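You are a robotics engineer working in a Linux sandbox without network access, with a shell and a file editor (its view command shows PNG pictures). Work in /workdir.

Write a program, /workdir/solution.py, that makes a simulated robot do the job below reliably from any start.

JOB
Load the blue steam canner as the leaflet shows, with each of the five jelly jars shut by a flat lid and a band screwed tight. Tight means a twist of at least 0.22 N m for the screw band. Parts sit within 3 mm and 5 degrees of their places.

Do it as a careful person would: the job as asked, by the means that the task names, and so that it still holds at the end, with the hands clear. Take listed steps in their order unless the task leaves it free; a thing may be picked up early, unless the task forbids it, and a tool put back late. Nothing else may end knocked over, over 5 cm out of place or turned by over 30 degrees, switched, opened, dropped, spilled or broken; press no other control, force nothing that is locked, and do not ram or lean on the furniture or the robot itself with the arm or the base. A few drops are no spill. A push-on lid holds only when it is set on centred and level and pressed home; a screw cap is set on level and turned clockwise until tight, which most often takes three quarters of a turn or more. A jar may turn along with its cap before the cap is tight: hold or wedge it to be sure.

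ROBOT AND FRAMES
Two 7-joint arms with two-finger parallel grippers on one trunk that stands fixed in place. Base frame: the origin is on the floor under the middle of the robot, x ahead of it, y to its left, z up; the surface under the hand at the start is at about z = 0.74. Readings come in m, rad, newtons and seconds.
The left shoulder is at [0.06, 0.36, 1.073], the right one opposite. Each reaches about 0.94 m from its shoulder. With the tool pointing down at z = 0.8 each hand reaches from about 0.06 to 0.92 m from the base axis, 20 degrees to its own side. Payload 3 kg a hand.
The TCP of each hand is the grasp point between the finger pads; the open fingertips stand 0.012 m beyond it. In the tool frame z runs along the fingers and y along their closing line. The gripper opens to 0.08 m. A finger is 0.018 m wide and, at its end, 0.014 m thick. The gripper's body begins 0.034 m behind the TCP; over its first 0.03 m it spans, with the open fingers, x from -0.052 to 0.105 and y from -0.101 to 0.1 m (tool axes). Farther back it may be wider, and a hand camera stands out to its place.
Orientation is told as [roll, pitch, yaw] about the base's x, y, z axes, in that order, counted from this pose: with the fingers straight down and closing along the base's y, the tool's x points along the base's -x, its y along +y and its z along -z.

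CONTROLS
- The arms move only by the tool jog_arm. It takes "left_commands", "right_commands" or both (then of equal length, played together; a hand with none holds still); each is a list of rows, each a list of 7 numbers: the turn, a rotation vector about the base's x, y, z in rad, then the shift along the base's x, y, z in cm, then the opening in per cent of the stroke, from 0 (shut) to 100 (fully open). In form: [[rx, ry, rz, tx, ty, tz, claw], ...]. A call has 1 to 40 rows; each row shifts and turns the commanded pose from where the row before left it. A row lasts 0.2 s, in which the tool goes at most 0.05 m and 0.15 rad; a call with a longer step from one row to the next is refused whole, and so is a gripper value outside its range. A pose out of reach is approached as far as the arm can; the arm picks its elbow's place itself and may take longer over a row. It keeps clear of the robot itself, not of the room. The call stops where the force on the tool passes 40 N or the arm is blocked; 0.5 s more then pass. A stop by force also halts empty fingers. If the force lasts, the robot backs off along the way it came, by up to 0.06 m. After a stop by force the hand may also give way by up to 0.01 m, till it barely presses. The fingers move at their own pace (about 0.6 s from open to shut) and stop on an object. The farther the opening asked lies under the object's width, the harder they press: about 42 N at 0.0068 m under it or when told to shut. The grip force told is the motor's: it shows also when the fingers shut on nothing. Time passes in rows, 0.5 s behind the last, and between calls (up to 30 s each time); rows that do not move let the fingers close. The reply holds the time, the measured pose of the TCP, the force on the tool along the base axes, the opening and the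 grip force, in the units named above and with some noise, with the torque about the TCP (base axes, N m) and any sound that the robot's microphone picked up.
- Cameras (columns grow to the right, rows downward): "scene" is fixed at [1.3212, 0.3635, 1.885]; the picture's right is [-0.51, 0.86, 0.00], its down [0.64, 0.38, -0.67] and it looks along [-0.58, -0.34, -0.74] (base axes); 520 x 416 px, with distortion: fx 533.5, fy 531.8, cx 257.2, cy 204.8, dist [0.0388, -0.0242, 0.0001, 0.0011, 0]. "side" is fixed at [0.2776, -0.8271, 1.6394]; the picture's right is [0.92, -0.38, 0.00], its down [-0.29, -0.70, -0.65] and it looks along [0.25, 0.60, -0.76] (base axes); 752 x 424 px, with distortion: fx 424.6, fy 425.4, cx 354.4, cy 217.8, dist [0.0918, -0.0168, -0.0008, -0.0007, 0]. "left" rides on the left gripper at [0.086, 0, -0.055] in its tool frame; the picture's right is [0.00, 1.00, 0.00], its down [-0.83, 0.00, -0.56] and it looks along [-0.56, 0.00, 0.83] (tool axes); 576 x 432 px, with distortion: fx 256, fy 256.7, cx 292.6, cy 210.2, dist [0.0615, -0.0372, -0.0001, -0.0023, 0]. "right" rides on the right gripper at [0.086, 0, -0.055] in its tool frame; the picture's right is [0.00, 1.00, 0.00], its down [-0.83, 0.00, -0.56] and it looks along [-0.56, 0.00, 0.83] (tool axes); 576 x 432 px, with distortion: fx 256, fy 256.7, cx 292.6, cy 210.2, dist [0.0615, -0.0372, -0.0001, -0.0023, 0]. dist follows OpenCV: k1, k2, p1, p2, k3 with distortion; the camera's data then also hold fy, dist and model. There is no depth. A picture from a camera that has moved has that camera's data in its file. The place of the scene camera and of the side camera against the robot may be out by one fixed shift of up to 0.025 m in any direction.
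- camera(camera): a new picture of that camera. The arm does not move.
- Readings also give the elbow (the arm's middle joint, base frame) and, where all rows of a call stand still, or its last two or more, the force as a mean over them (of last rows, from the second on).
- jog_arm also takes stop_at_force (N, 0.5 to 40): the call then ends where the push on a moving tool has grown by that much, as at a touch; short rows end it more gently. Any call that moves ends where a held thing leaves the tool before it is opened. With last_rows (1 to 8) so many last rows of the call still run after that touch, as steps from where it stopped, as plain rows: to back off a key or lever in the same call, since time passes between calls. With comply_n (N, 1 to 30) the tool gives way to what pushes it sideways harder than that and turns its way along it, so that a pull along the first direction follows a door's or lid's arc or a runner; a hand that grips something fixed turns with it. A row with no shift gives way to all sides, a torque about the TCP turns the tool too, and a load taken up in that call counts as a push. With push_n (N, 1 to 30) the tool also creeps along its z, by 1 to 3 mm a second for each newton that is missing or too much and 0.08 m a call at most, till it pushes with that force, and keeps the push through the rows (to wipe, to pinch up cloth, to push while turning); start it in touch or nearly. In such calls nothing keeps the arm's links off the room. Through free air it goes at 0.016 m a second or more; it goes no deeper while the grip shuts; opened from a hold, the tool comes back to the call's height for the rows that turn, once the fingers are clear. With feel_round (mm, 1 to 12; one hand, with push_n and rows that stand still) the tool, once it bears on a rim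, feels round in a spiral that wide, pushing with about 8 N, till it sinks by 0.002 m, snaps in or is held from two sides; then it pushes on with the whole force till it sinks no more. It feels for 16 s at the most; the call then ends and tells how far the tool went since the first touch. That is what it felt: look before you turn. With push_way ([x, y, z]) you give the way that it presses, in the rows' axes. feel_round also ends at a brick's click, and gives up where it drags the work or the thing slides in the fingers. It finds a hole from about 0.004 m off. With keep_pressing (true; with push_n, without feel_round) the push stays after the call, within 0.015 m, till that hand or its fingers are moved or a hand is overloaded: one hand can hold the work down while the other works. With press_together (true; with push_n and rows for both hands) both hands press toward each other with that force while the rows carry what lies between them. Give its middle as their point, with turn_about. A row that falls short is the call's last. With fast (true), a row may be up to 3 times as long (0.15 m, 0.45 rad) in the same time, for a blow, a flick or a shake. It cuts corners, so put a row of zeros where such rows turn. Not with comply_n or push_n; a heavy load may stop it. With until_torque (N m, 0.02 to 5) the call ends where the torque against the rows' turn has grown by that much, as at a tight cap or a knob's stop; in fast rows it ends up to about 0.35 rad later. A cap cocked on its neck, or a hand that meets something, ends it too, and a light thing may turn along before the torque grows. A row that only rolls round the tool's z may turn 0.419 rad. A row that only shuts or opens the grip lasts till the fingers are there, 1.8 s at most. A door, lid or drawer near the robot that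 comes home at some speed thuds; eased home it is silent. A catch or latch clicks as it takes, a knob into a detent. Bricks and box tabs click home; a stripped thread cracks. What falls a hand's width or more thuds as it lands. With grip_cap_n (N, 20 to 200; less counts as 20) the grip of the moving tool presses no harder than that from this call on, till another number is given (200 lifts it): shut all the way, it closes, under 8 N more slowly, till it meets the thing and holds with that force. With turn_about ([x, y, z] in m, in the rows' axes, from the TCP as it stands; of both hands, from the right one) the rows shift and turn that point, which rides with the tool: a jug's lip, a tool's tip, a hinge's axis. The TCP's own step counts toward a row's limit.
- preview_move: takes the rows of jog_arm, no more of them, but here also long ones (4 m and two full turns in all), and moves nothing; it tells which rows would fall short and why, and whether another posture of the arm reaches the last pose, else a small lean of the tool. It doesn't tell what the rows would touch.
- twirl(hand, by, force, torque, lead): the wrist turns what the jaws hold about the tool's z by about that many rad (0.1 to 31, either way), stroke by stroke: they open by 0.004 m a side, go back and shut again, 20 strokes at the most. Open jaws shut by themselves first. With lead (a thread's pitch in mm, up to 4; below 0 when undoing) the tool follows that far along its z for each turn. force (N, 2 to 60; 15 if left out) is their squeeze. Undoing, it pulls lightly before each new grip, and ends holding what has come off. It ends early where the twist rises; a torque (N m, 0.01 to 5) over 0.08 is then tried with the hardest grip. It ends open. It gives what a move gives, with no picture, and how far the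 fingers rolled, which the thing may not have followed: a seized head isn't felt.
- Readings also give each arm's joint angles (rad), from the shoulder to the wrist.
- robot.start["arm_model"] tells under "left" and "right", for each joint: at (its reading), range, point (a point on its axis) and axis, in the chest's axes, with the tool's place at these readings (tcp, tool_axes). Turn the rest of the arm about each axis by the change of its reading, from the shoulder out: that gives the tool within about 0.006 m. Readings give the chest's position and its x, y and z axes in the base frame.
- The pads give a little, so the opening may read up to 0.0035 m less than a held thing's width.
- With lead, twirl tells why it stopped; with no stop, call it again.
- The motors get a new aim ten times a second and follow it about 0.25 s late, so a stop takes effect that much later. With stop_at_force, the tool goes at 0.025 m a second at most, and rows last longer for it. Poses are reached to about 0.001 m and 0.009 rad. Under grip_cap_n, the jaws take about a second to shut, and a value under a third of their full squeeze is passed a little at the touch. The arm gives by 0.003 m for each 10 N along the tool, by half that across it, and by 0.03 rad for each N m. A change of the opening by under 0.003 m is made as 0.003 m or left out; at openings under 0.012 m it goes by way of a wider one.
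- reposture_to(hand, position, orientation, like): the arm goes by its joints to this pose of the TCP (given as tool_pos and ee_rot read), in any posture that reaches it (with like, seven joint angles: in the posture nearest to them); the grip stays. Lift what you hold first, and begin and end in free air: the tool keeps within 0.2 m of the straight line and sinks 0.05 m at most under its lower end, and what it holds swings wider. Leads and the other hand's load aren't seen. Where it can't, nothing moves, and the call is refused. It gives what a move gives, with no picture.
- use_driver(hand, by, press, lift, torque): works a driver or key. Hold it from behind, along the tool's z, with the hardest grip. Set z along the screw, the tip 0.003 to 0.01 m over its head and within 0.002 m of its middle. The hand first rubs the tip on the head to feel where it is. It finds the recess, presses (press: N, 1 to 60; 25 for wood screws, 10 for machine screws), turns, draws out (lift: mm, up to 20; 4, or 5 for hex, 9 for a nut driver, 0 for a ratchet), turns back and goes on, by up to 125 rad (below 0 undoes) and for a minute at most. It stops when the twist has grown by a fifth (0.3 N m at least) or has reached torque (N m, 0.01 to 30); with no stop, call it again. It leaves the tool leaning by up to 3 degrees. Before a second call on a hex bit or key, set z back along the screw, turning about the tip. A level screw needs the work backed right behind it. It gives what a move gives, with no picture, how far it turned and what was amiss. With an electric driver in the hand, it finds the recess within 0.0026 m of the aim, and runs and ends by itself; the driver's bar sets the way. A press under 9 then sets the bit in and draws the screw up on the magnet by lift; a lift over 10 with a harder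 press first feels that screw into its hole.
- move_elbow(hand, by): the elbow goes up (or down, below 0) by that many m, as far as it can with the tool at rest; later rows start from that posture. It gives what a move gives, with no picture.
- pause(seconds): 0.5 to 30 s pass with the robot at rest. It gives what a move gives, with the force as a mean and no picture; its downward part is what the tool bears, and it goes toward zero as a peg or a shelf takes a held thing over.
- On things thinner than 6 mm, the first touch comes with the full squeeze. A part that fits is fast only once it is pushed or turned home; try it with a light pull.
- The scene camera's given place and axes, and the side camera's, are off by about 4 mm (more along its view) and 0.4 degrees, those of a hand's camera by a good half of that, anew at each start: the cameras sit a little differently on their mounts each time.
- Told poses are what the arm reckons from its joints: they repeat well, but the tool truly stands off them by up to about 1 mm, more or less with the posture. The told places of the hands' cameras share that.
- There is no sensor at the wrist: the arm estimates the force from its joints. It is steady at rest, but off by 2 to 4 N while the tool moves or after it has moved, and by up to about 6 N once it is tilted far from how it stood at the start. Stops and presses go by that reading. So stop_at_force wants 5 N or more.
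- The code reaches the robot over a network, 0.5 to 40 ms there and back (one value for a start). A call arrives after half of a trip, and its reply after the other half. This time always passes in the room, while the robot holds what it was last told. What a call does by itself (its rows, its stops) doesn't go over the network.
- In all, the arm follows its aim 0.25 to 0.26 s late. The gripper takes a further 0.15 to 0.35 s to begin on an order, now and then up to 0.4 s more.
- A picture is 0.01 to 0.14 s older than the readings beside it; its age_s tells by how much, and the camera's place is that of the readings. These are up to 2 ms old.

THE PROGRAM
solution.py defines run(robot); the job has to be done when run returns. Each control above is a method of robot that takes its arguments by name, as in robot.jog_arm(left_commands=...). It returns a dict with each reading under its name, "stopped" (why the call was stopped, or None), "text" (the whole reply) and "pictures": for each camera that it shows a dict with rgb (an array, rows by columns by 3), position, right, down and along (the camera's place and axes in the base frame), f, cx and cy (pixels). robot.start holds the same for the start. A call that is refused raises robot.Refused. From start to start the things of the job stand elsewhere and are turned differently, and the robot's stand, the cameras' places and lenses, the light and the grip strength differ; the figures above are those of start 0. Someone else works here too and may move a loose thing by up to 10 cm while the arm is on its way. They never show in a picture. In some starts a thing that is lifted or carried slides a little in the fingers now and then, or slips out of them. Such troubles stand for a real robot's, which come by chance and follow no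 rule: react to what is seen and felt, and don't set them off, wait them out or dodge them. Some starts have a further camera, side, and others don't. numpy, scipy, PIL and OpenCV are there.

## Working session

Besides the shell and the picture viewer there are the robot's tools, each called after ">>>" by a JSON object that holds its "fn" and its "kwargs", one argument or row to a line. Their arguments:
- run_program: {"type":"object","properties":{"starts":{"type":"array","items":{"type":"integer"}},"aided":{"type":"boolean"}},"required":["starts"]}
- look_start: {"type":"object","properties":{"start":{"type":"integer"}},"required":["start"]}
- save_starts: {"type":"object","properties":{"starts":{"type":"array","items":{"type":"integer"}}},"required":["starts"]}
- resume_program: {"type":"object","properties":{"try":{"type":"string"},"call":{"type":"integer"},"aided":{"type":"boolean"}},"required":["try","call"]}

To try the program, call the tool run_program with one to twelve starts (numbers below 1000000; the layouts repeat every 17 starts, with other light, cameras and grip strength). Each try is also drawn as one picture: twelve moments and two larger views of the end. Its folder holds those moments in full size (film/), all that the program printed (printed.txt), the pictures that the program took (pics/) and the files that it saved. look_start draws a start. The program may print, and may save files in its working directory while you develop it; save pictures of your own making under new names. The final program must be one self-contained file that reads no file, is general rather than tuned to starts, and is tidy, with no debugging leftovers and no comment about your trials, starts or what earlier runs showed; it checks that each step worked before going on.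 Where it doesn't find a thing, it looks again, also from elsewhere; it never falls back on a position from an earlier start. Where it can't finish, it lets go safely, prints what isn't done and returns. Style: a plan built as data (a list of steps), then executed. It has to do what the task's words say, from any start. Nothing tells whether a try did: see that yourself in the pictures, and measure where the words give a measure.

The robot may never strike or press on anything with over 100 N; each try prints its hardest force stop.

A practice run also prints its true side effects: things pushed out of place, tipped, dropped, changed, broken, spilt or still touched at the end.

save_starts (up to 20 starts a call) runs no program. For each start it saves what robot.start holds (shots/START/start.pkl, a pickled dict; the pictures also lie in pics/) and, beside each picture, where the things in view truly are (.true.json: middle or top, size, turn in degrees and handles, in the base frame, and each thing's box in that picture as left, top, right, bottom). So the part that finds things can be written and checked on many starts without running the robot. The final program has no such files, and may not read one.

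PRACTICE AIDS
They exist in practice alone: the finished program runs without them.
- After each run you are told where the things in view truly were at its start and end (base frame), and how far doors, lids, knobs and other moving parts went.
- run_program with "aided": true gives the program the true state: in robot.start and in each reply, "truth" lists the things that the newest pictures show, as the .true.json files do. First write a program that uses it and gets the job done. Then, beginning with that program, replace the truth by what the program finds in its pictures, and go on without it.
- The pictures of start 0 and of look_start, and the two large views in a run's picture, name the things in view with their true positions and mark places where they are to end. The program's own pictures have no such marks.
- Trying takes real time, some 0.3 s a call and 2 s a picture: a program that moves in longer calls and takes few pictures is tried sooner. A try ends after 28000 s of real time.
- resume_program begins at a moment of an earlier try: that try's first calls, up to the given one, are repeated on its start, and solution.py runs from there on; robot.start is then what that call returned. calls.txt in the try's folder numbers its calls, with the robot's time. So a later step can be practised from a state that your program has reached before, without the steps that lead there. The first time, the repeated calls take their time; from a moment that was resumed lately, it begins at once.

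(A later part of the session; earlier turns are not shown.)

```bash
cd /workdir/dev && cat motion.py plan.py debug.py build.sh
```

```text
class Trouble(Exception):
    """A step went wrong and has to be looked at again."""


def require(condition, trouble):
    if not condition:
        raise Trouble(trouble)


def attitude(yaw, lean=0.0):
    """Tool axes: turned by yaw, the fingers leaning by lean towards the side away from the camera."""
    return turn(np.multiply.outer(yaw, UP)) @ turn([0, -lean, 0]) @ TOOL_DOWN


def yaw_of(axes):
    """The turn about the vertical that is left of these tool axes once they are set upright."""
    _, _, z, w = Rotation.from_matrix(axes @ TOOL_DOWN).as_quat()
    return wrap(2 * np.arctan2(z, w))


def hand_outline(opening):
    """Points on the fingers and the gripper's body, in the tool's axes."""
    z, inner, outer = np.array(FINGER[2::-1]).T
    fingers = [(x, side * (opening / 2 + np.interp(level, z, face)), level) for level in np.linspace(z[0], z[-1], 7)
               for face in (inner, outer) for x in (-0.009, 0.0, 0.009) for side in (-1, 1)]
    body = level_grid([0, 0, -0.034], (0.03, 0.1), 0.02).reshape(-1, 3)
    mount = level_grid([0.027, 0, -0.034], (0.08, 0.03), 0.02).reshape(-1, 3)
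    return np.concatenate([fingers, body, mount, mount[:4] - 0.04 * UP, mount[-4:] - 0.04 * UP])


# What a hand holds: its kind, how far under the grip its foot hangs, and the hand's pose for putting it back.
Hold = namedtuple("Hold", "kind drop origin axes")


class Arm:
    """One arm with its gripper and camera. Both arms share the robot's newest readings."""

    def __init__(self, robot, readings, name):
        self.robot, self.readings, self.name = robot, readings, name
        self.side = 1.0 if name == "left" else -1.0
        self.shoulder = np.add(readings["arm_model"][name]["point"][0], readings["chest position"])
        self.camera, self.hold, self.opening = Camera(), None, self.width

    def read(self, key):
        return np.array(self.readings[f"{self.name}_{key}"], float)

    pos = property(lambda self: self.read("tool_pos"))
    width = property(lambda self: float(self.read("width")))
    axes = property(lambda self: Rotation.from_euler("xyz", self.read("ee_rot")).as_matrix() @ TOOL_DOWN)

    def call(self, control, **arguments):
        reply = getattr(self.robot, control)(**arguments)
        self.readings.update(reply)
        return reply

    def easy_yaw(self, point):
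        """The yaw at which the last joint is in the middle of its range."""
        return bearing(point, self.shoulder) - self.side * np.pi / 4

    def stretch(self, point, axes):
        """The distance from the shoulder to the wrist."""
        fingers = axes[..., 2]
        flange = point - 0.207 * fingers - self.shoulder
        along = (flange * fingers).sum(-1, keepdims=True)
        return np.hypot(along[..., 0], np.linalg.norm(flange - along * fingers, axis=-1) - 0.088)

    def within_reach(self, point, axes):
        """The point, drawn in towards the shoulder as far as the arm needs it."""
        while self.stretch(point, axes) > 0.704 and apart(point, self.shoulder) > 0.5:
            point = point - 0.002 * heading(bearing(point, self.shoulder))
        return point

    def row(self, spin=(0, 0, 0), shift=(0, 0, 0)):
        return [*map(float, spin), *(100 * float(value) for value in shift), min(100.0, self.opening / 0.0008)]

    def path(self, poses, step):
        """The hand's pose, then poses at most a row apart through the given ones, within the last joint's range."""
        path = [(self.pos, self.axes)]
        for pose in poses:
            ends = path[-1], pose
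            yaws = [self.easy_yaw(point) + wrap(yaw_of(axes) - self.easy_yaw(point)) for point, axes in ends]
            first, last = (turn(-yaw * UP) @ axes for yaw, (_, axes) in zip(yaws, ends))
            tip, way = Rotation.from_matrix(last @ first.T).as_rotvec(), ends[1][0] - ends[0][0]
            count = int(max(np.linalg.norm(way) / step, np.hypot(yaws[1] - yaws[0], np.linalg.norm(tip)) / 0.139)) + 1
            path += [(ends[0][0] + share * way, turn(np.interp(share, (0, 1), yaws) * UP) @ turn(share * tip) @ first)
                     for share in np.arange(1, count + 1) / count]
        return path

    def rows(self, poses, step):
        path = self.path(poses, step)
        return [self.row(Rotation.from_matrix(b[1] @ a[1].T).as_rotvec(), b[0] - a[0]) for a, b in zip(path, path[1:])]

    def jog(self, rows, **options):
        """Play the rows; returns why they were stopped, if they were."""
        for first in range(0, len(rows), 40):
            reply = self.call("jog_arm", **{f"{self.name}_commands": rows[first:first + 40]}, **options)
            if reply["stopped"] or "out of reach" in reply["text"]:
                return reply["stopped"] or "short of its reach"
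        return None

    def follow(self, poses, step=0.045):
        """Go through these poses in free air and come to rest."""
        stopped = self.jog(self.rows(poses, step) + [self.row()] * 2)
        require(not stopped, f"the {self.name} arm was {stopped}")

    def move(self, point, axes=None, step=0.045):
        self.follow([(point, self.axes if axes is None else axes)], step)

    def align(self, point, axes):
        """Go to a pose, then take out what the arm fell short by."""
        self.move(point, axes)
        if np.linalg.norm(self.pos - point) > 0.0003:
            self.move(point, axes)
        require(np.linalg.norm(self.pos - point) < 0.003, f"the {self.name} arm doesn't reach there")

    def creep(self, point, step=0.005, force=7):
        """Go slowly towards a point until something is touched; returns the way that is left."""
        self.jog(self.rows([(point, self.axes)], step), stop_at_force=force)
        return np.linalg.norm(self.pos - point)

    def straighten(self, point):
        """Go by the joints to a point, with the fingers down and the elbow up."""
        self.call("reposture_to", hand=self.name, position=list(point), orientation=[0, 0, 0], like=EASY_POSTURE)

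    def grip(self, opening):
        self.opening = opening
        self.jog([self.row()])

    def holds(self, width):
        return abs(self.width - width) < 0.004

    def look(self):
        picture = self.call("camera", camera=self.name)["pictures"][self.name]
        return View(picture, self.camera, self.pos, self.axes, self.width)


Step = namedtuple("Step", "name action")


def make_plan(job):
    plan = [
        Step("find the parts", job.survey),
        Step("check the right camera", lambda: job.calibrate_camera(job.right)),
        Step("rack into the pan", job.load_rack),
        Step("check the left camera", lambda: job.calibrate_camera(job.left)),
    ]
    plan += [Step(f"jar {n} into the rack", job.load_jar) for n in range(1, 6)]
    plan += [Step(f"lid {n} on its jar", job.load_lid) for n in range(1, 6)]
    for n in range(1, 6):
        plan += [Step(f"band {n} on its jar", job.load_band), Step(f"band {n} tight", job.tighten)]
    return plan + [Step("dome on the pan", job.load_dome), Step("thermometer into the dome", job.load_meter)]


def carry_out(robot, job, step):
    """Try a step; after trouble, let go, look at the table anew and try again."""
    for attempt in range(6):
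        try:
            if attempt:
                job.let_go()
                job.survey()
            step.action()
            return True
        except (Trouble, robot.Refused) as trouble:
            print(f"{step.name}: {trouble}")
    return False


def run(robot):
    job = Job(robot)
    plan = make_plan(job)
    done = list(itertools.takewhile(lambda step: carry_out(robot, job, step), plan))
    try:
        job.let_go()
    except (Trouble, robot.Refused) as trouble:
        print(f"taking the hands clear: {trouble}")
    left = [step.name for step in plan[len(done):]]
    print(f"Not done: {', '.join(left)}." if left else "The canner is loaded.")


# ---- dev only
import pickle, time, functools, sys
_log = open("log.txt", "w"); _S = {"n": 0, "job": None, "tag": ""}
def LOG(*a):
    j = _S["job"]; print("%6.1f" % (j.left.readings["clock"] if j else 0), *a, file=_log, flush=True)
def _f(v):
    if isinstance(v, Arm): return v.name
    if isinstance(v, np.ndarray) and v.shape == (3, 3) and abs(np.linalg.det(v) - 1) < 0.01: return "A(%.2f,%.2f)" % (yaw_of(v), np.arcsin(np.clip(-v[2, 0], -1, 1)))
    if isinstance(v, (list, tuple)): return "[" + " ".join(_f(x) for x in v) + "]"
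    if isinstance(v, np.ndarray): return str(np.round(v, 4))
    if isinstance(v, float): return "%.4f" % v
    if callable(v) or isinstance(v, View): return "_"
    return str(v)
_N = {"pan": "pan", "rack": "rack", "knob": "rack", "jar": "jelly", "shut jar": "jelly", "lid": "sealing", "band": "band", "tight band": "band", "dome": "dome", "meter": "thermo", "thermometer": "thermo", "dial": "thermo"}
def TRUE(kind, near):
    ts = [t for t in _S["job"].left.readings.get("truth", []) if _N.get(kind, "?") in t["name"]]
    if not ts: return None
    return min(ts, key=lambda t: np.linalg.norm(np.array([*t["centre"][:2], t["foot_top_z"][0]]) - near))
def TS(kind, near):
    t = TRUE(kind, near)
    return "" if not t else "true %s z%.3f yaw %d tilt %d" % (t["centre"][:2], t["foot_top_z"][0], t["yaw"], t["tilt"])
_init = Job.__init__
def __init(self, robot): _init(self, robot); _S["job"] = self
Job.__init__ = __init
_call = Arm.call
def __call(self, control, **k):
    r = _call(self, control, **k); _S["n"] += 1
    if control == "camera":
        pic = dict(r["pictures"][self.name]); pic["rgb"] = cv2.imencode(".png", pic["rgb"])[1]
        fr = sys._getframe(); names = []
        while fr: names.append(fr.f_code.co_name); fr = fr.f_back
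        tag = next((n for n in names if n in ("survey", "calibrate_camera", "approach", "lower", "sight_pan", "spot_meter", "gauge")), "check")
        pickle.dump({"pic": pic, "truth": r.get("truth"), "mount": self.camera.mount, "wood": self.camera.wood, "hand": self.name, "hold": self.hold and tuple(self.hold),
                     "state": {a: b for a, b in self.readings.items() if a not in ("pictures", "arm_model", "truth")}}, open("c%04d_%s_%s.pkl" % (_S["n"], _S["tag"], tag), "wb"))
    elif "out of reach" in r.get("text", ""): LOG("   #%d" % _S["n"], self.name, _f(self.pos), [l for l in r["text"].split("\n") if "out of reach" in l])
    elif r.get("stopped") or control == "reposture_to" or "push_n" in k or "until_torque" in k:
        LOG("   #%d" % _S["n"], self.name, control, {a: b for a, b in k.items() if "commands" not in a}, _f(self.pos), "yaw %.2f" % yaw_of(self.axes), "F", self.read("contact_force"), "T", self.read("torque"), "w %.4f" % self.width, (r.get("stopped") or "")[:110])
    if "sound" in r.get("text", "") or "thud" in r.get("text", "") or "crack" in r.get("text", ""): LOG("   SOUND", [l for l in r["text"].split("\n") if "sound" in l or "thud" in l or "crack" in l])
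    return r
Arm.call = __call
_locate = locate
def locate(view, kind, near, half):
    foot = _locate(view, kind, near, half)
    t = TRUE(kind, near if foot is None else foot); s = ""
    if t and foot is not None: s = "err %s z%.3f tilt %d" % (((foot[:2] - t["centre"][:2]) * 1e3).round(1), t["foot_top_z"][0], t["tilt"])
    LOG("#%d locate" % _S["n"], kind, "NONE near %s %s" % (_f(near), TS(kind, near)) if foot is None else "%s moved %s fit %.2f %s" % (_f(foot[:2]), ((foot - near)[:2] * 1e3).round(1), circle_fit(view, kind, foot[None])[0], s))
    return foot
_slide = slide_of
def slide_of(view, kind, foot):
    r = _slide(view, kind, foot); t = TRUE(kind, foot)
    LOG("#%d slide" % _S["n"], kind, "%.1f" % (r * 1e3), "true %s tilt %d" % (((np.array([*t["centre"][:2], t["foot_top_z"][0]]) - foot) * 1e3).round(1), t["tilt"]) if t else ""); return r
def TM():
    t = TRUE("meter", np.zeros(3)); return "true %s tilt %d" % (t["centre"], t["tilt"]) if t else ""
_fm = find_meter
def find_meter(views, near):
    f, d, s = _fm(views, near); LOG("#%d find_meter %.2f" % (_S["n"], f), _f(d + 0.0185 * s), "tilt %.1f" % np.degrees(np.arccos(-s[2])), TM()); return f, d, s
def _wrap(cls, name, after=None):
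    f = getattr(cls, name)
    def g(self, *a, **k):
        r = f(self, *a, **k); LOG("#%d" % _S["n"], name, _f(a) if name != "lower" else a[0].hold.kind, "->", _f(r) if r is not None else "", after(self, *a) if after else ""); return r
    setattr(cls, name, g)
for _n in ("choose", "serve", "turn_rack", "sight_pocket", "find_loose", "sight_pan"): _wrap(Job, _n)
_wrap(Job, "calibrate_camera", lambda j, a: "%s %s yaw %.1f %s" % ((a.camera.mount[:3] * 1e3).round(1), np.degrees(a.camera.mount[3:]).round(2), np.degrees(j.rack_yaw), TS("rack", j.pan)))
_wrap(Job, "grasp", lambda j, a, k, p, w: "at %s w %.4f %s" % (_f(a.pos), a.width, TS(k, p - 0.02 * UP)))
_wrap(Job, "lower", lambda j, a, s, *r: "at %s left %.1f %s" % (_f(a.pos), 1e3 * (a.pos[2] - a.hold.drop - s[2]), TS(a.hold.kind, s)))
_wrap(Job, "twist", lambda j, a, s: "%s %s | %s" % (_S.pop("tw", ""), TS("band", a.pos), TS("jar", a.pos)))
_tf = Job.twist_felt
def __tf(j, n):
    r = _tf(j, n); _S["tw"] = _S.get("tw", "") + " %.2f" % r; return r
Job.twist_felt = __tf
_fr = Job.follow_rack
def __fr(j, v, angles):
    y = j.rack_yaw; _fr(j, v, angles); LOG("#%d follow_rack %.0f of %.0f yaw %.0f" % (_S["n"], np.degrees(j.rack_yaw - y), np.degrees(angles[-1] / 1.1), np.degrees(j.rack_yaw) % 72), TS("rack", j.pan), [(1e3 * apart(f, TRUE("jar", f)["centre"])).round(1) for f, s in zip(j.jars, j.pockets) if s != "empty" and TRUE("jar", f)])
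Job.follow_rack = __fr
_g = Job.gauge
def __g(j, a, d0, s0):
    d, s = _g(j, a, d0, s0); LOG("#%d gauge" % _S["n"], _f(d0), _f(s0), "->", _f(d), _f(s), _f(a.pos + a.axes @ (d + 0.0185 * s)), "tilt %.1f" % np.degrees(np.arccos(-(a.axes @ s)[2])), TM()); return d, s
Job.gauge = __g
_wrap(Job, "rim_grip"); _wrap(Job, "insert_meter", lambda *a: TM())
_carry = carry_out
def carry_out(robot, job, step):
    _S["tag"] = step.name.replace(" ", "-")[:8].strip("-"); t = time.process_time(); LOG("STEP #%d" % _S["n"], step.name); r = _carry(robot, job, step); LOG("   cpu %.1f" % (time.process_time() - t)); return r
_print = print
def print(*a, **k):
    if "file" not in k: LOG("PRINT #%d" % _S["n"], *a, _S.pop("tw", "")); _print(" ".join(str(x) for x in a)[:150])
    else: _print(*a, **k)
np.set_printoptions(suppress=True, legacy="1.25") if np.__version__ >= "2" else np.set_printoptions(suppress=True)

import glob as _glob
_carry2 = carry_out
def _save(job, step):
    d = {k: v for k, v in job.__dict__.items() if k not in ("left", "right", "views")}
    arms = {a.name: (a.camera.mount, a.camera.wood, a.hold and tuple(a.hold), a.opening) for a in (job.left, job.right)}
    pickle.dump((step.name, d, arms, job.left.readings["arm_model"]), open("state_%04d.pkl" % _S["n"], "wb"))
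def carry_out(robot, job, step):
    _save(job, step); return _carry2(robot, job, step)
def restore(robot, folder, call):
    name, d, arms, model = pickle.load(open("/workdir/runs/%s/state_%04d.pkl" % (folder, call), "rb"))
    class R:
        start = {**robot.start, "arm_model": model}
        def __getattr__(self, k): return getattr(robot, k)
    job = Job(R()); job.__dict__.update(d); _S["n"] = call
    for a in (job.left, job.right): a.camera.mount, a.camera.wood, h, a.opening = arms[a.name]; a.hold = h and Hold(*h)
    return name, job
def resume(robot, folder, call, count=99):
    name, job = restore(robot, folder, call); plan = make_plan(job); i = [s.name for s in plan].index(name)
    ok = all(carry_out(robot, job, s) for s in plan[i:i + count]); job.let_go(); print("resumed:", ok)
_run = run
def run(robot):
    try: _run(robot)
    except Exception:
        import traceback; LOG(traceback.format_exc()); _print("CRASH", traceback.format_exc()[-200:])
#!/bin/bash
# build.sh [debug [extra.py | RUN CALL [COUNT]]]
cd /workdir/dev
{ cat head.py consts.py; echo; cat view.py; echo; cat find.py motion.py job.py plan.py
  [ "$1" = debug ] && cat debug.py
  if [ -n "$3" ]; then echo "def run(robot): resume(robot, '$2', $3, ${4:-99})"; elif [ -n "$2" ]; then cat $2; fi; } > ../solution.py
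python3 -c "import ast;ast.parse(open('/workdir/solution.py').read())" && wc -l ../solution.py
```

```bash
cd /workdir/dev && sed -n 1,300p job.py
```

```text
class Job:
    """What is known of the table and the canner, and the steps of the work."""

    def __init__(self, robot):
        readings = dict(robot.start)
        self.left, self.right = Arm(robot, readings, "left"), Arm(robot, readings, "right")
        self.pan = None
        self.rack, self.rack_yaw = None, None
        self.pockets = ["empty"] * 5
        self.jars = np.zeros((5, 3))
        self.dome = None
        self.meter = None
        self.missing = {kind: part.count for kind, part in PARTS.items()}
        self.table = {kind: [] for kind in SHAPES}
        self.misses = []
        self.views = []

    # Getting about

    def other(self, arm):
        return self.right if arm is self.left else self.left

    def travel(self, arm, point, axes):
        """Up, in from the leaflet and the edge of the reach, across while turning, out and down."""
        height = max(point[2], HIGH if self.dome is not None or arm.hold and arm.hold.kind == "dome" else CRUISE)
        swing = Rotation.from_matrix(axes @ arm.axes.T).magnitude()
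        if apart(point, arm.pos) < 0.008 and swing < 0.05:
            return arm.move(point, axes)

        def inside(end):
            end = at(end, max(height, end[2]))
            end[0] = min(end[0], np.inf if self.pan is None else self.pan[0] + 0.02)
            return end - max(0.0, apart(end, arm.shoulder) - 0.70) * heading(bearing(end, arm.shoulder))

        poses = [(at(arm.pos, max(height, arm.pos[2])), arm.axes)]
        if apart(point, arm.pos) > 0.04 or swing > 0.2:
            poses += [(inside(arm.pos), arm.axes), (inside(point), axes)]
        poses += [(at(point, height), axes)]
        path = arm.path([(arm.within_reach(*pose), pose[1]) for pose in poses], 0.044)[1:]
        arm.follow([(arm.within_reach(*pose), pose[1]) for pose in path] + [(point, axes)])

    def park(self, arm):
        """Take the hand to its own side, out of the other one's way, and undo any drift of the elbow."""
        point = np.array([0.42, arm.side * 0.42, 1.05])
        if np.linalg.norm(arm.pos - point) > 0.02:
            try:
                self.travel(arm, point, attitude(0))
            except Trouble:
                arm.straighten(point)
        if abs(arm.read("joint angles") - EASY_POSTURE).max() > 0.55:
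            arm.straighten(point)

    def arm_for(self, point, usual):
        """The usual arm, unless only the other one gets there; the idle one is taken out of the way."""
        arm = min((usual, self.other(usual)), key=lambda one: max(0.86, apart(point, one.shoulder)))
        self.park(self.other(arm))
        return arm

    def obstacles(self, point, spare):
        """Rings (x, y, inner radius, outer radius, top) for the things round a point, but for those within spare."""
        things = [(kind, foot) for kind, feet in self.table.items() for foot in feet]
        things += [("jar", foot) for foot, state in zip(self.jars, self.pockets) if state != "empty"]
        things += [(kind, foot) for kind, foot in (("rack", self.rack), ("dome", self.dome)) if foot is not None]
        things = [(kind, foot) for kind, foot in things if apart(foot, point) >= spare] + [("pan", self.pan)]
        rings = [(*foot[:2], *radii, foot[2] + top) for kind, foot in things for *radii, top in SHAPES[kind]]
        return np.array([one for one in rings if apart(one, point) < one[3] + 0.15] + [(0, 0, -1, 9, TABLE - 0.001)])

    def awkwardness(self, arm, point, yaws, lean, opening, spare=0.012):
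        """How badly the hand fits at the point with each of the yaws; infinite where it can't."""
        axes = attitude(yaws, lean)
        hand = point + hand_outline(opening) @ axes.swapaxes(1, 2)
        rings = self.obstacles(point, spare)
        away = apart(hand[:, :, None], rings)
        gaps = np.maximum(np.maximum(away - rings[:, 3], rings[:, 2] - away), hand[..., 2:] - rings[:, 4]).min(1)
        x, y, z = np.moveaxis(hand - self.pan, -1, 0)
        leaflet = ((x - 0.15 - 0.36 * z) * (abs(y) < 0.3)).max(1).clip(0)
        roll = abs(wrap(yaws - arm.easy_yaw(point)))
        stretch = np.maximum(arm.stretch(point, axes), arm.stretch(point + 0.04 * UP, axes))
        cost = ((1 - gaps / 0.012).clip(0) ** 2).sum(1) + 15 * leaflet + 0.01 * roll ** 2 + lean ** 2
        cost += 20 * (stretch - 0.69).clip(0)
        return np.where((gaps.min(1) > -0.002) & (roll < 2.55) & (stretch < 0.706), cost, np.inf)

    def choose(self, arm, picks, place, opening, most):
        """The number of the pick that suits the hand best, and its attitudes there and at the place, with one lean."""
        options = []
        for lean in np.linspace(-most, most, 2 * round(most / 0.07) + 1):
            *costs, later = (self.awkwardness(arm, point, YAWS, lean, opening) for point in (*picks, place))
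            options += [(cost.min() + later.min(), number, YAWS[[cost.argmin(), later.argmin()]], lean)
                        for number, cost in enumerate(costs)]
        cost, number, yaws, lean = min(options, key=lambda one: one[0])
        require(np.isfinite(cost), f"the {arm.name} hand has no room or reach there")
        return number, *attitude(yaws, lean)

    # Looking

    def look_at(self, arm, point, roll, height, aside=0.0):
        yaw = arm.easy_yaw(point) + roll
        self.travel(arm, arm.within_reach(at(point, height) + aside * heading(yaw), attitude(yaw)), attitude(yaw))
        return arm.look()

    def seek(self, arm, near, find):
        """What find makes of the hand's view; where that is nothing, of views from other sides."""
        found, upright = find(arm.look()), turn(-yaw_of(arm.axes) * UP) @ arm.axes
        point = at(near, max(arm.pos[2] + 0.01, CRUISE - 0.02))
        for roll in sorted((1.6, 0.0, -1.6), key=lambda roll: -abs(wrap(arm.easy_yaw(near) + roll - yaw_of(arm.axes))))[:2]:
            if found is None:
                axes = turn((arm.easy_yaw(near) + roll) * UP) @ upright
                self.travel(arm, arm.within_reach(point, axes), axes)
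                found = find(arm.look())
        return found

    def sight(self, arm, kind, near, half=0.012):
        foot = self.seek(arm, near, lambda view: locate(view, kind, near, half))
        require(foot is not None, f"the {kind} isn't where it was")
        return foot

    def survey(self):
        """Find the pan and all that still stands on the table."""
        self.views = []
        for arm in (self.left, self.right):
            self.overlook(arm, (0.52, arm.side * 0.28), -0.2)
        x, y, _ = self.find_pan(MIDDLE) if self.pan is None else self.pan
        for arm in (self.right, self.left):
            self.overlook(arm, (x - 0.2, y + arm.side * 0.1), -0.2)
            self.overlook(arm, (min(x - 0.02, 0.7), y + arm.side * 0.33), -0.1)
        foot = self.find_pan(None)
        require(foot is not None, "the pan isn't in view")
        self.move_pan(foot, 0.008)
        for kind, count in {**self.missing, "block": 1}.items():
            self.table[kind] = self.find_loose(kind, count)
        if not self.table["rail"]:
            pairs = [(a, b) for a, b in itertools.combinations(self.table["lid"], 2) if apart(a, b) < 0.07]
            self.table["rail"] = [a + share * (b - a) for a, b in pairs for share in np.linspace(-0.35, 1.35, 8)]
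        self.table["meter"] = self.find_glints()[:1]

    def find_pan(self, otherwise):
        """The pan's foot in the survey's views; once it is covered, going by the dome's knob."""
        kind, z = ("pan", TABLE) if self.dome is None else ("dome", self.dome[2])
        found = search(self.views, kind, at(MIDDLE, z), 0.32)
        return at(found[0][1], TABLE) if found else otherwise

    def overlook(self, arm, point, lean):
        self.park(self.other(arm))
        arm.opening = 0.08
        self.travel(arm, at(point, 1.06), attitude(0, lean))
        self.views.append(arm.look())

    def find_glints(self):
        """Places where the thermometer may be, the likeliest first."""
        taken = [(self.pan, 0.11)] + [(foot, SHAPES[kind][0][1] + 0.008) for kind in PARTS for foot in self.table[kind]]
        return [point for _, point in search_meter(self.views, self.pan, (0.26, 0.66))
                if all(apart(point, foot) > radius for foot, radius in taken)
                and (point[0] < self.pan[0] + 0.17 or apart(point, at((point[0], self.pan[1]), 0)) > 0.24)]

    def move_pan(self, foot, slack=0.0):
        """Note where the pan is seen; what it holds goes along when it has really moved."""
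        if self.pan is not None and apart(foot, self.pan) > 0.008 and self.rack is not None:
            self.rack, self.jars = self.rack + foot - self.pan, self.jars + foot - self.pan
            self.dome = None if self.dome is None else at(foot, self.dome[2])
        if self.pan is None or apart(foot, self.pan) > slack:
            self.pan = foot

    def doubt(self, foot):
        """How much speaks against a find: lids belong on their stand, and a close look may have shown nothing."""
        return 0.05 * (foot[2] < RAIL) + 0.1 * sum(np.linalg.norm(foot - other) < 0.012 for other in self.misses)

    def find_loose(self, kind, count):
        levels = (RAIL, TABLE) if kind == "lid" else (TABLE,)
        found = [one for z in levels if count for one in search(self.views, kind, at(self.pan, z), (0.32, 0.66))]
        feet = []
        for _, foot in sorted(found, key=lambda one: self.doubt(one[1]) - one[0]):
            if apart(foot, self.pan) > 0.115 and all(apart(foot, other) > 0.04 for other in feet):
                feet.append(foot)
        return feet[:count]

    def calibrate_camera(self, arm):
        """Learn the true place of the hand's camera from three views of the rack's steam holes."""
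        foot = self.loose("rack")[0] if self.rack is None else self.rack
        self.park(self.other(arm))
        found = calibrate([self.look_at(arm, foot, arm.side * roll, 0.88) for roll in (2, 0, -2)], foot)
        self.misses = [] if found else self.misses + [foot]
        require(found, "the rack's holes aren't clear")
        arm.camera.mount, foot, self.rack_yaw = found
        if self.rack is None:
            self.table["rack"] = [foot]
        else:
            self.rack = foot

    def loose(self, kind):
        require(self.table[kind], f"no {kind} is in view")
        return self.table[kind]

    # Taking and setting down

    def approach(self, arm, kind, foot, axes, opening):
        """Hover close over a thing; returns its foot once two looks agree on it."""
        arm.opening, top = opening, LOOKS[kind].circles[-1 if kind == "rack" else 0][1]
        self.travel(arm, arm.within_reach(at(foot, max(CRUISE, foot[2] + top + 0.06)), axes), axes)
        first = self.sight(arm, kind, foot, 0.02)
        require(apart(first, foot) < 0.012, f"the {kind} has moved")
        self.travel(arm, first + (top + 0.026) * UP, axes)
        foot = self.sight(arm, kind, first)
        require(apart(first, foot) < 0.006, f"the {kind} is moving")
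        self.travel(arm, foot + (top + 0.022) * UP, axes)
        arm.align(foot + (top + 0.022) * UP, axes)
        return foot

    def grasp(self, arm, kind, point, width):
        if arm.creep(point) > 0.003:
            self.table["bump"] += [arm.pos + arm.axes @ (0, side * (arm.width / 2 + 0.007), 0.012) for side in (-1, 1)]
            raise Trouble(f"the hand met something on its way to the {kind}")
        self.table["bump"] = []
        arm.grip(0.0)
        require(arm.holds(width), f"the {kind} isn't properly between the fingers")

    def fetch(self, arm, kind, seat):
        """Take the handiest part of a kind off the table; returns the hand's attitude for setting it on the seat."""
        part, feet = PARTS[kind], self.loose(kind)
        self.park(self.other(arm))
        number, pick, place = self.choose(arm, feet + part.grip * UP, seat + part.grip * UP, part.opening, part.lean)
        self.misses.append(feet[number])
        foot = self.approach(arm, kind, feet.pop(number), pick, part.opening)
        self.grasp(arm, kind, foot + part.grip * UP, part.width)
        arm.hold = Hold(kind, arm.pos[2] - foot[2], arm.pos, pick)
        self.misses = []
        arm.move(arm.pos + 0.015 * UP, pick, step=0.008)
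        require(arm.holds(part.width), f"the {kind} slipped out")
        return place

    def lower(self, arm, seat, axes, hover, depth, aim=None):
        """Set what the hand holds on its seat, which aim finds anew in a view; depth is how far it goes in.

        Where it lands on an edge instead, the places round about are tried in turn.
        """
        kind, drop = arm.hold.kind, arm.hold.drop
        above = arm.within_reach(seat + (drop + hover) * UP, axes)
        for aside in PROBES * (0.0013 if kind == "band" else 0.0022):
            self.travel(arm, above, axes)
            require(arm.width > 0.01, f"the {kind} slipped out")
            view = arm.look()
            slide = slide_of(view, kind, arm.pos - drop * UP)
            if aim:
                found = aim(view)
                seat = self.seek(arm, seat, aim) if found is None else found
                require(seat is not None, f"the place for the {kind} isn't where it was")
            point = seat + (drop + slide) * UP + turn(yaw_of(axes) * UP) @ aside
            self.travel(arm, point + (depth + 0.005) * UP, axes)
            arm.align(point + (depth + 0.005) * UP, axes)
            arm.creep(point - min(0.004, depth / 2) * UP, step=0.0015, force=6)
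            if arm.pos[2] - point[2] < np.clip(depth - 0.0013, 0.003, 0.006):
                return seat
        raise Trouble(f"the {kind} doesn't go into its place")

    def release(self, arm, opening, rise=0.05):
        arm.grip(opening)
        arm.hold = None
        arm.move(arm.pos + 0.02 * UP, step=0.01)
        arm.move(arm.within_reach(arm.pos + (rise - 0.02) * UP, arm.axes))

    def let_go(self):
        """Put back whatever is held, then take both hands clear."""
        for arm in sorted((self.left, self.right), key=lambda one: one.hold is not None):
            if arm.hold and arm.width > 0.003:
                self.travel(arm, arm.within_reach(arm.hold.origin + 0.08 * UP, arm.hold.axes), arm.hold.axes)
                arm.creep(arm.hold.origin - 0.001 * UP, step=0.003)
            arm.hold = None
            if arm.opening == 0:
                arm.grip(min(0.08, arm.width + 0.012))
            away = -0.15 * arm.axes[:, 2] if arm.axes[2, 2] > -0.6 else 0.04 * UP
            arm.jog(arm.rows([(arm.within_reach(arm.pos + away, arm.axes), arm.axes)], 0.015))
            self.park(arm)

    # The rack

    def load_rack(self):
        arm, part = self.arm_for(self.loose("rack")[0], self.right), PARTS["rack"]
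        self.move_pan(self.sight_pan(arm))
        seat = at(self.pan, part.seat)
        self.lower(arm, seat, self.fetch(arm, "rack", seat), 0.06, 0.034)
        self.release(arm, part.opening, 0.07)
        self.rack, self.missing["rack"] = seat, 0
        self.rack = self.sight(arm, "rack", seat)

    def sight_pan(self, arm):
        feet = [locate(self.look_at(arm, self.pan, roll, HIGH), "pan", self.pan, 0.015) for roll in (0.8, -0.8)]
        require(all(foot is not None for foot in feet) and apart(*feet) < 0.004, "the pan isn't where it was")
        return np.mean(feet, 0)

    def serve(self, arm, state, reach):
        """The next pocket in this state; the rack is turned first if none of them is within the reach."""
        due = np.array([one == state for one in self.pockets])

        def distances(angle):
            return np.where(due, apart(pocket_floors(self.rack, self.rack_yaw + angle), arm.shoulder), np.inf)

        if distances(0).min() > reach:
            self.turn_rack(max(np.radians(np.arange(-180, 180, 4)), key=lambda angle: (
                (distances(angle) < reach - 0.004).sum() - 0.1 * abs(angle) - 20 * max(reach - 0.004, distances(angle).min()))))
```

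```bash
cd /workdir/dev && sed -n 300,600p job.py; cat sm lg off.py ed.py x1.py; ls ../runs | tail -40
```

```text
                (distances(angle) < reach - 0.004).sum() - 0.1 * abs(angle) - 20 * max(reach - 0.004, distances(angle).min()))))
        return int(np.argmax(np.where(distances(0) <= max(reach, distances(0).min()), distances(0), 0)))

    def turn_rack(self, angle):
        """Turn the rack in the pan by its knob, taking its weight off the pan meanwhile."""
        arm, part = self.arm_for(self.rack, self.right), PARTS["rack"]
        count = int(abs(angle) / 1.05) + 1
        for stroke in [angle / count] * count:
            point, yaws, options = self.rack + (part.grip + 0.002) * UP, np.radians(np.arange(-180, 180, 6)), []
            for lean in np.linspace(-0.24, 0.24, 9):
                free = arm.stretch(point, attitude(yaws + stroke, lean)) < 0.704
                free &= abs(wrap(yaws - arm.easy_yaw(point)) + stroke) < 2.55
                costs = np.where(free, self.awkwardness(arm, point, yaws, lean, 0.030), np.inf)
                options.append((costs.min(), yaws[costs.argmin()], lean))
            cost, yaw, lean = min(options)
            require(np.isfinite(cost), "the hand has no room at the rack's knob")
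            foot = self.approach(arm, "knob", self.rack, attitude(yaw, lean), 0.030)
            self.grasp(arm, "knob", at(foot, point[2]), part.width)
            start, way = arm.pos, at(self.pan - arm.pos, 0).clip(-0.002, 0.002)
            poses = [(start + share * way + 0.0045 * UP, attitude(yaw + share * stroke, lean))
                     for share in np.linspace(0, 1, 16)]
            arm.follow(poses + [(start + way, poses[-1][1])], step=0.0015)
            self.release(arm, 0.030, 0.08)
            self.rack, self.jars = at(start + way, part.seat), self.jars + at(start + way - self.rack, 0)
            self.follow_rack(arm.look(), np.linspace(0, 1.1 * stroke, 45))

    def follow_rack(self, view, angles):
        """Note by which of these angles the rack has turned, going by the jars in it."""
        play, turns = level_grid(np.zeros(3), 0.004, 0.001).reshape(-1, 1, 3), turn(np.outer(angles, UP))
        fits = []
        for foot, state in zip(self.jars, self.pockets):
            if state != "empty":
                kind, z = TOPS[state]
                feet = at(self.rack, z) + turns @ at(foot - self.rack, 0) + play
                fits.append(circle_fit(view, kind, feet.reshape(-1, 3)).reshape(-1, len(angles)))
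        fits = ndimage.gaussian_filter1d(np.max(fits, 1).mean(0), 1.0)
        require(fits.max() > 0.18, "the jars in the rack aren't clear")
        self.rack_yaw += angles[fits.argmax()]
        self.jars = self.rack + (self.jars - self.rack) @ turns[fits.argmax()].T

    # Jars, lids and bands

    def sight_pocket(self, view, pocket):
        yaw, dots, holes = match_holes(view, self.rack, self.rack_yaw + np.radians(np.arange(-9, 10, 1.5)))
        own = holes // 7 == pocket
        if own.sum() < 3 and len(holes) < 10:
            return None
        errors = dots - rack_holes(self.rack, yaw)[holes]
        self.rack_yaw = yaw
        return pocket_floors(self.rack, yaw)[pocket] + np.median(errors[own] if own.sum() >= 3 else errors, 0)

    def load_jar(self):
        arm = self.left
        pocket = self.serve(arm, "empty", 0.835)
        seat = pocket_floors(self.rack, self.rack_yaw)[pocket]
        axes = self.fetch(arm, "jar", seat)
        seat = self.lower(arm, seat, axes, 0.1, 0.012, lambda view: self.sight_pocket(view, pocket))
        self.release(arm, PARTS["jar"].opening)
        self.jars[pocket] = self.sight(arm, "jar", seat)
        require(apart(self.jars[pocket], seat) < 0.004, "the jar isn't in its pocket")
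        self.pockets[pocket] = "jar"
        self.missing["jar"] -= 1

    def sight_top(self, view, kind, pocket, z):
        foot = locate(view, kind, at(self.jars[pocket], PARTS[kind].seat), 0.01)
        if foot is None:
            return None
        self.jars[pocket] = at(foot, PARTS["jar"].seat)
        return at(foot, z)

    def load_lid(self):
        arm, part = self.right, PARTS["lid"]
        pocket = self.serve(arm, "jar", 0.785)
        above = at(self.jars[pocket], part.seat + 0.004)
        axes = self.fetch(arm, "lid", above)
        above = self.lower(arm, above, axes, 0.04, 0.0, lambda view: self.sight_top(view, "jar", pocket, above[2]))
        self.release(arm, part.opening, 0.04)
        require(apart(self.sight(arm, "lid", at(above, part.seat)), above) < 0.003, "the lid lies askew")
        self.pockets[pocket] = "lid"
        self.missing["lid"] -= 1

    def load_band(self):
        arm, part = self.right, PARTS["band"]
        pocket = self.serve(arm, "lid", 0.785)
        seat = at(self.jars[pocket], part.seat)
        self.fetch(arm, "band", seat)
        axes = attitude(arm.easy_yaw(seat) + 2.35)
        self.lower(arm, seat, axes, 0.05, 0.007, lambda view: self.sight_top(view, "lid", pocket, part.seat))
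        self.pockets[pocket] = "band"
        self.missing["band"] -= 1
        home, arm.hold = seat[2] + arm.hold.drop - 0.004, None
        for stroke in range(4):
            if stroke > 1 and arm.pos[2] < home:
                break
            if stroke:
                point = arm.pos
                arm.grip(0.058)
                arm.follow([(point + 0.016 * UP, arm.axes), (point + 0.016 * UP, axes)], step=0.008)
                self.grasp(arm, "band", point, part.width)
            arm.jog([arm.row(-0.14 * UP)] * 33, push_n=9, until_torque=0.4)
        self.release(arm, 0.058, 0.03)

    def tighten(self):
        """Lift a jar by its band, hold it with the other hand, twist the band tight and set the jar back."""
        arm, helper, part = self.right, self.left, PARTS["band"]
        pocket = self.pockets.index("band")
        station, back = np.array([self.pan[0] - 0.17, 0.0, 0.93]), np.array([0.0, 1.0, 0.0])
        level, across = attitude(-np.pi / 2, np.pi / 2), attitude(np.pi / 2)
        seat = at(self.jars[pocket], PARTS["jar"].seat)
        _, axes, _ = self.choose(arm, [seat + 0.063 * UP], seat + 0.063 * UP, 0.058, 0.0)
        foot = self.approach(arm, "shut jar", seat, axes, 0.060)
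        self.grasp(arm, "band", foot + 0.063 * UP, part.width)
        arm.hold = Hold("shut jar", arm.pos[2] - seat[2], arm.pos, axes)
        arm.move(arm.pos + 0.02 * UP, axes, step=0.008)
        self.travel(arm, station + 0.037 * UP, across)
        require(arm.holds(part.width), "the jar slipped out")
        helper.opening = 0.075
        self.travel(helper, station + 0.09 * back, level)
        helper.align(station + 0.04 * back, level)
        self.grasp(helper, "jar", station, PARTS["jar"].width)
        tight = self.twist(arm, station + 0.037 * UP)
        helper.grip(0.075)
        helper.follow([(station + 0.04 * back, level), (station + 0.25 * back, level)], step=0.03)
        self.park(helper)
        self.lower(arm, seat, axes, 0.1, 0.012, lambda view: self.sight_pocket(view, pocket))
        self.release(arm, 0.058)
        self.jars[pocket] = self.sight(arm, "shut jar", seat)
        require(tight, "the band doesn't get tight")
        self.pockets[pocket] = "tight"

    def twist_felt(self, count):
        """The twist between the two hands, as a mean over some readings."""
        readings = [self.right.call("pause", seconds=0.5) for _ in range(count)]
        return np.mean([one["right_torque"][2] - one["left_torque"][2] for one in readings]) / 2

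    def twist(self, arm, point):
        """Turn the band clockwise, stroke by stroke; tells whether it has resisted well over the twist asked for."""

        def grip_anew(yaw):
            arm.grip(0.059)
            arm.jog(arm.rows([(point, attitude(yaw))], 0.01) + [arm.row()] * 2)
            arm.grip(0.0)

        felt = []
        for step in range(150):
            if step % 25 == 0:
                grip_anew(np.pi / 2 + 0.6)
            arm.jog([arm.row(-0.025 * UP, -0.000012 * UP)] * 2)
            felt.append(self.twist_felt(3))
            tight = max(felt) > 0.55 or sum(twist > 0.3 for twist in felt) >= 3
            if tight:
                break
        grip_anew(np.pi / 2)
        return tight

    # The dome and the thermometer

    def load_dome(self):
        arm, part = self.left, PARTS["dome"]
        self.park(self.right)
        self.move_pan(self.sight_pan(arm))
        seat = at(self.pan, part.seat)
        self.lower(arm, seat, self.fetch(arm, "dome", seat), 0.07, 0.012)
        self.release(arm, part.opening)
        self.dome, self.missing["dome"] = seat, 0
        self.dome = self.sight(arm, "dome", seat)

    def spot_meter(self):
        """The arm to take the thermometer with, its dial's middle and its stem's direction."""
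        self.survey()
        for point in self.find_glints()[:6]:
            arm = self.arm_for(point, self.right)
            rolls = np.array([2.3, 1.15, 0.0, -1.15, -2.3])
            behind = point - 0.07 * heading(arm.easy_yaw(point) + rolls)
            rolls = rolls[apart(behind, self.pan) > 0.11][:4]
            fit, dial, stem = find_meter([self.look_at(arm, point, roll, HIGH) for roll in rolls], point)
            if fit > 0.165:
                self.table["meter"] = []
                return arm, dial, stem
        raise Trouble("the thermometer isn't in view")

    def over_knob(self, arm, lean):
        """How awkward it is for the hand to reach the dome's knob with this lean, and the best yaw for it."""
        yaws = np.radians(np.arange(-180, 180, 6))
        costs = self.awkwardness(arm, self.dome + (KNOB_TOP + 0.009) * UP, yaws, lean, 0.052, spare=0.0)
        return costs.min(), yaws[costs.argmin()]

    def rim_grip(self, arm, dial, stem):
        """The pose for taking the dial by its rim that suits both the table and the dome's knob."""
        tilt, way, options = np.arccos(-stem[2]), np.arctan2(stem[1], stem[0]), []
        for flip, lean in itertools.product((1, -1), np.arange(-0.3, 0.95, 0.06)):
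            yaw = np.array([wrap(way + np.pi * (flip < 0))])
            axes = attitude(yaw[0], flip * lean)
            point = dial - 0.003 * axes[:, 2]
            cost = self.awkwardness(arm, point, yaw, flip * lean, 0.056)[0] + self.over_knob(arm, flip * (lean - tilt))[0]
            options.append((cost, point, axes))
        cost, point, axes = min(options, key=lambda one: one[0])
        require(np.isfinite(cost), "the hand has no room at the thermometer")
        return point, axes

    def take_meter(self, arm, dial, point, axes, width):
        arm.opening = width + 0.017
        self.travel(arm, at(point, dial[2] + 0.06), axes)
        arm.align(at(point, dial[2] + 0.058), axes)
        self.grasp(arm, "thermometer", point, width)
        arm.hold = Hold("thermometer", 0.0, arm.pos, axes)
        clear = max(0.0, 0.136 - apart(dial, self.pan)) * heading(bearing(dial, self.pan))
        arm.follow([(point + 0.006 * UP, axes), (point + 0.01 * UP + clear, axes)], step=0.008)
        require(arm.holds(width), "the thermometer slipped out")

    def gauge(self, arm, dial, stem):
        """Measure the thermometer in the hand with both cameras, starting from its pose in the tool's axes."""
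        views = [self.left.look(), self.right.look()]
        poses = [(arm.pos + arm.axes @ dial, arm.axes @ turn([0, tip, 0]) @ stem) for tip in (0, -0.15, 0.15)]
        fit, dial, stem = max((refine_meter(views, *pose, False) for pose in poses), key=lambda one: one[0])
        require(fit > 0.1 and arm.width > 0.003, "the thermometer isn't in the hand")
        return (dial - arm.pos) @ arm.axes, stem @ arm.axes

    def face_off(self, arm, dial, lean, other_lean):
        """Hold the dial before the other hand's open fingers; returns that hand's attitude."""
        other, meeting = self.other(arm), np.array([self.pan[0] - 0.17, 0.0, 1.0])
        axes, facing = attitude(-arm.side * np.pi / 2, lean), attitude(arm.side * np.pi / 2, other_lean)
        self.travel(arm, meeting - axes @ dial, axes)
        other.opening = 0.062
        self.travel(other, meeting - 0.09 * facing[:, 2], facing)
        other.move(meeting - 0.07 * facing[:, 2], facing)
        return facing

    def hand_over(self, giver, dial, stem):
        """Pass the thermometer from a grip on its stem to the other hand's grip on its rim."""
        taker = self.other(giver)
        lean = min(np.arange(0, -0.65, -0.05), key=lambda lean: self.over_knob(taker, lean)[0])
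        share = (np.pi + lean + np.arctan2(-stem[0], -stem[2])) / 2
        facing = self.face_off(giver, dial, share, share)
        dial, stem = self.gauge(giver, dial, stem)
        dial, stem = giver.pos + giver.axes @ dial, giver.axes @ stem
        taker.align(dial - 0.03 * facing[:, 2], facing)
        self.grasp(taker, "thermometer", dial - 0.003 * facing[:, 2], 2 * DIAL_RADIUS)
        giver.grip(0.03)
        spot = self.pan + (-0.18, taker.side * 0.1, 0.046)
        giver.hold, taker.hold = None, Hold("thermometer", 0.0, spot, attitude(0, lean))
        giver.opening = 0.062
        giver.move(giver.pos - 0.04 * giver.axes[:, 2], step=0.01)
        return taker, (dial - taker.pos) @ taker.axes, stem @ taker.axes

    def load_meter(self):
        arm, dial, stem = self.spot_meter()
        if stem[2] > 0.5:
            point = dial + 0.03 * stem
            _, axes, _ = self.choose(arm, [point], point, 0.023, 0.63)
            self.take_meter(arm, dial, point, axes, 2 * STEM_RADIUS)
            arm, dial, stem = self.hand_over(arm, (dial - point) @ axes, stem @ axes)
        else:
            point, axes = self.rim_grip(arm, dial, stem)
            self.take_meter(arm, dial, point, axes, 2 * DIAL_RADIUS)
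            dial, stem = (dial - point) @ axes, stem @ axes
            self.face_off(arm, dial, 1.3, 1.3)
        dial, stem = self.gauge(arm, dial, stem)
        other = self.other(arm)
        other.move(other.pos + (0, other.side * 0.1, 0))
        self.park(other)
        self.insert_meter(arm, dial, stem)

    def insert_meter(self, arm, dial, stem):
        lean = np.arctan2(stem[0], stem[2])
        cost, yaw = self.over_knob(arm, lean)
        require(np.isfinite(cost), "the hand has no room at the dome's knob")
        axes = attitude(yaw, lean)
        axes = turn(np.cross(axes @ stem, -UP)) @ axes
        home = (KNOB_TOP + DIAL_HALF) * UP - axes @ dial
        viewing = attitude(yaw, max(lean, -0.2))
        self.travel(arm, arm.within_reach(self.dome + home + 0.1 * UP, viewing), viewing)
        self.dome = self.sight(arm, "dome", self.dome)
        point = self.dome + home
        self.travel(arm, arm.within_reach(point + 0.07 * UP, axes), axes)
        arm.align(point + (STEM_TIP + 0.003) * UP, axes)
        arm.creep(point - 0.002 * UP, step=0.003, force=6)
        if arm.pos[2] - point[2] > 0.01:
            arm.jog([arm.row()] * 3, push_n=8, feel_round=5, push_way=[0, 0, -1])
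        require(arm.pos[2] - point[2] < 0.01 and arm.width > 0.03, "the stem doesn't go into the knob")
        self.release(arm, 0.052)
        require(apart(self.sight(arm, "dial", self.dome), self.dome) < 0.005, "the thermometer isn't in the knob")
#!/bin/bash
# summary of a run's troubles
for d in /workdir/runs/$1*; do echo "== $(basename $d) $(grep -c STEP $d/log.txt) steps; twists: $(grep ' twist ' $d/log.txt | sed -e 's/true.*//' -e 's/.*->//' | awk '{m=0; for(i=2;i<=NF;i++) if($i+0>m) m=$i+0; printf "%s/%d ", m, NF-1}')"; grep -e PRINT -e SOUND -e "out of reach" -e NONE -e reposture $d/log.txt | sed -e 's/  */ /g' | cut -c1-${2:-150} | head -${3:-12}; done
#!/bin/bash
# lg run from_call to_call
awk -v a=$2 -v b=$3 '{ if (match($0,/#[0-9]+/)) n=substr($0,RSTART+1,RLENGTH-1)+0; if (n>=a && n<=b) print }' /workdir/runs/$1/log.txt | grep -v -e find_loose -e ' cpu ' | sed -e 's/stopped in row \([0-9]*\) ([a-z]* hand): the force on the tool chang.*/touch\1/' -e 's/  */ /g' -e 's/jog_arm //' -e "s/'stop_at_force': /f/" | cut -c1-${4:-190}
exec(open('/workdir/dev/dv.py').read())
for _f in ('motion','job'): exec(compile(open(f'/workdir/dev/{_f}.py').read(),_f,'exec'))
def J(folder,call):
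    name,d,arms,model=pickle.load(open('/workdir/runs/%s/state_%04d.pkl'%(folder,call),'rb'))
    class R: start={**lib.load(0),'arm_model':model}
    j=Job(R()); j.__dict__.update(d); return j
def sub(f, a, b):
    f='/workdir/dev/'+f; s=open(f).read(); assert s.count(a)==1,(f,a,s.count(a)); open(f,'w').write(s.replace(a,b))
def cut(f, a, b, new=''):
    f='/workdir/dev/'+f; s=open(f).read(); i=s.index(a); j=s.index(b,i) if b else len(s); open(f,'w').write(s[:i]+new+s[j:])
def run(robot):
    name, job = restore(robot, "017_start9", 316)
    job.table["band"] = [min(job.table["band"], key=lambda f: apart(f, (0.594, -0.166)))]
    job.load_band()
    def rel():
        r = job.right.readings; hi = [t for t in r["truth"] if t["centre"][2] > 0.88]
        b = [t for t in hi if "band" in t["name"]]; j = [t for t in hi if "jelly" in t["name"]]
        return "band %s jar %s rel %s off %s w %.4f %.4f" % (b and b[0]["yaw"], j and j[0]["yaw"], b and j and b[0]["yaw"] - j[0]["yaw"], b and ((np.array(b[0]["centre"]) - job.right.pos) * 1e3).round(), job.right.width, job.left.width)
    def meas(tag, n=4):
        R = [job.right.call("pause", seconds=0.5) for _ in range(n)]
        t = np.array([r["right_torque"][2] - r["left_torque"][2] for r in R]) / 2
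        LOG(tag, "mean %.2f max %.2f" % (t.mean(), t.max()), rel())
    def twist(self, arm, start):
        p = arm.pos
        def regrip():
            arm.grip(0.06); arm.align(p, start); arm.grip(0.0); meas("regrip")
        meas("start")
        for i in range(20):
            arm.jog([arm.row(-0.03 * UP)] * 2); meas(i)
        regrip()
        arm.jog([arm.row(-0.03 * UP)] * 40); meas("slow 1.2")
        regrip()
        arm.jog([arm.row(-0.14 * UP)] * 9); meas("medium 1.2")
        regrip()
        arm.jog([arm.row(-0.4 * UP)] * 3); meas("fast 1.2")
        regrip()
        r = arm.call("twirl", hand="right", by=3.0, force=60, torque=0.4, lead=4); LOG([l for l in r["text"].split("\n") if not l.startswith(("left_", "right_", "chest"))]); meas("twirl")
        regrip()
        for i in range(8):
            arm.jog([arm.row(0.03 * UP)] * 2); meas("undo %d" % i)
        regrip()
    Job.twist = twist
    job.tighten()
012_start6
012_start9
013_start0
013_start4
013_start6
013_start9
014_start0
015_start9
016_start4
017_start0
017_start1
017_start6
017_start9
018_start9
019_start0
019_start1
019_start2
019_start5
019_start6
019_start7
019_start8
019_start9
020_start1
020_start10
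020_start11
020_start12
020_start13
020_start14
020_start15
020_start16
020_start2
020_start3
021_start10
021_start12
021_start13
021_start14
021_start15
021_start16
021_start2
021_start3
```

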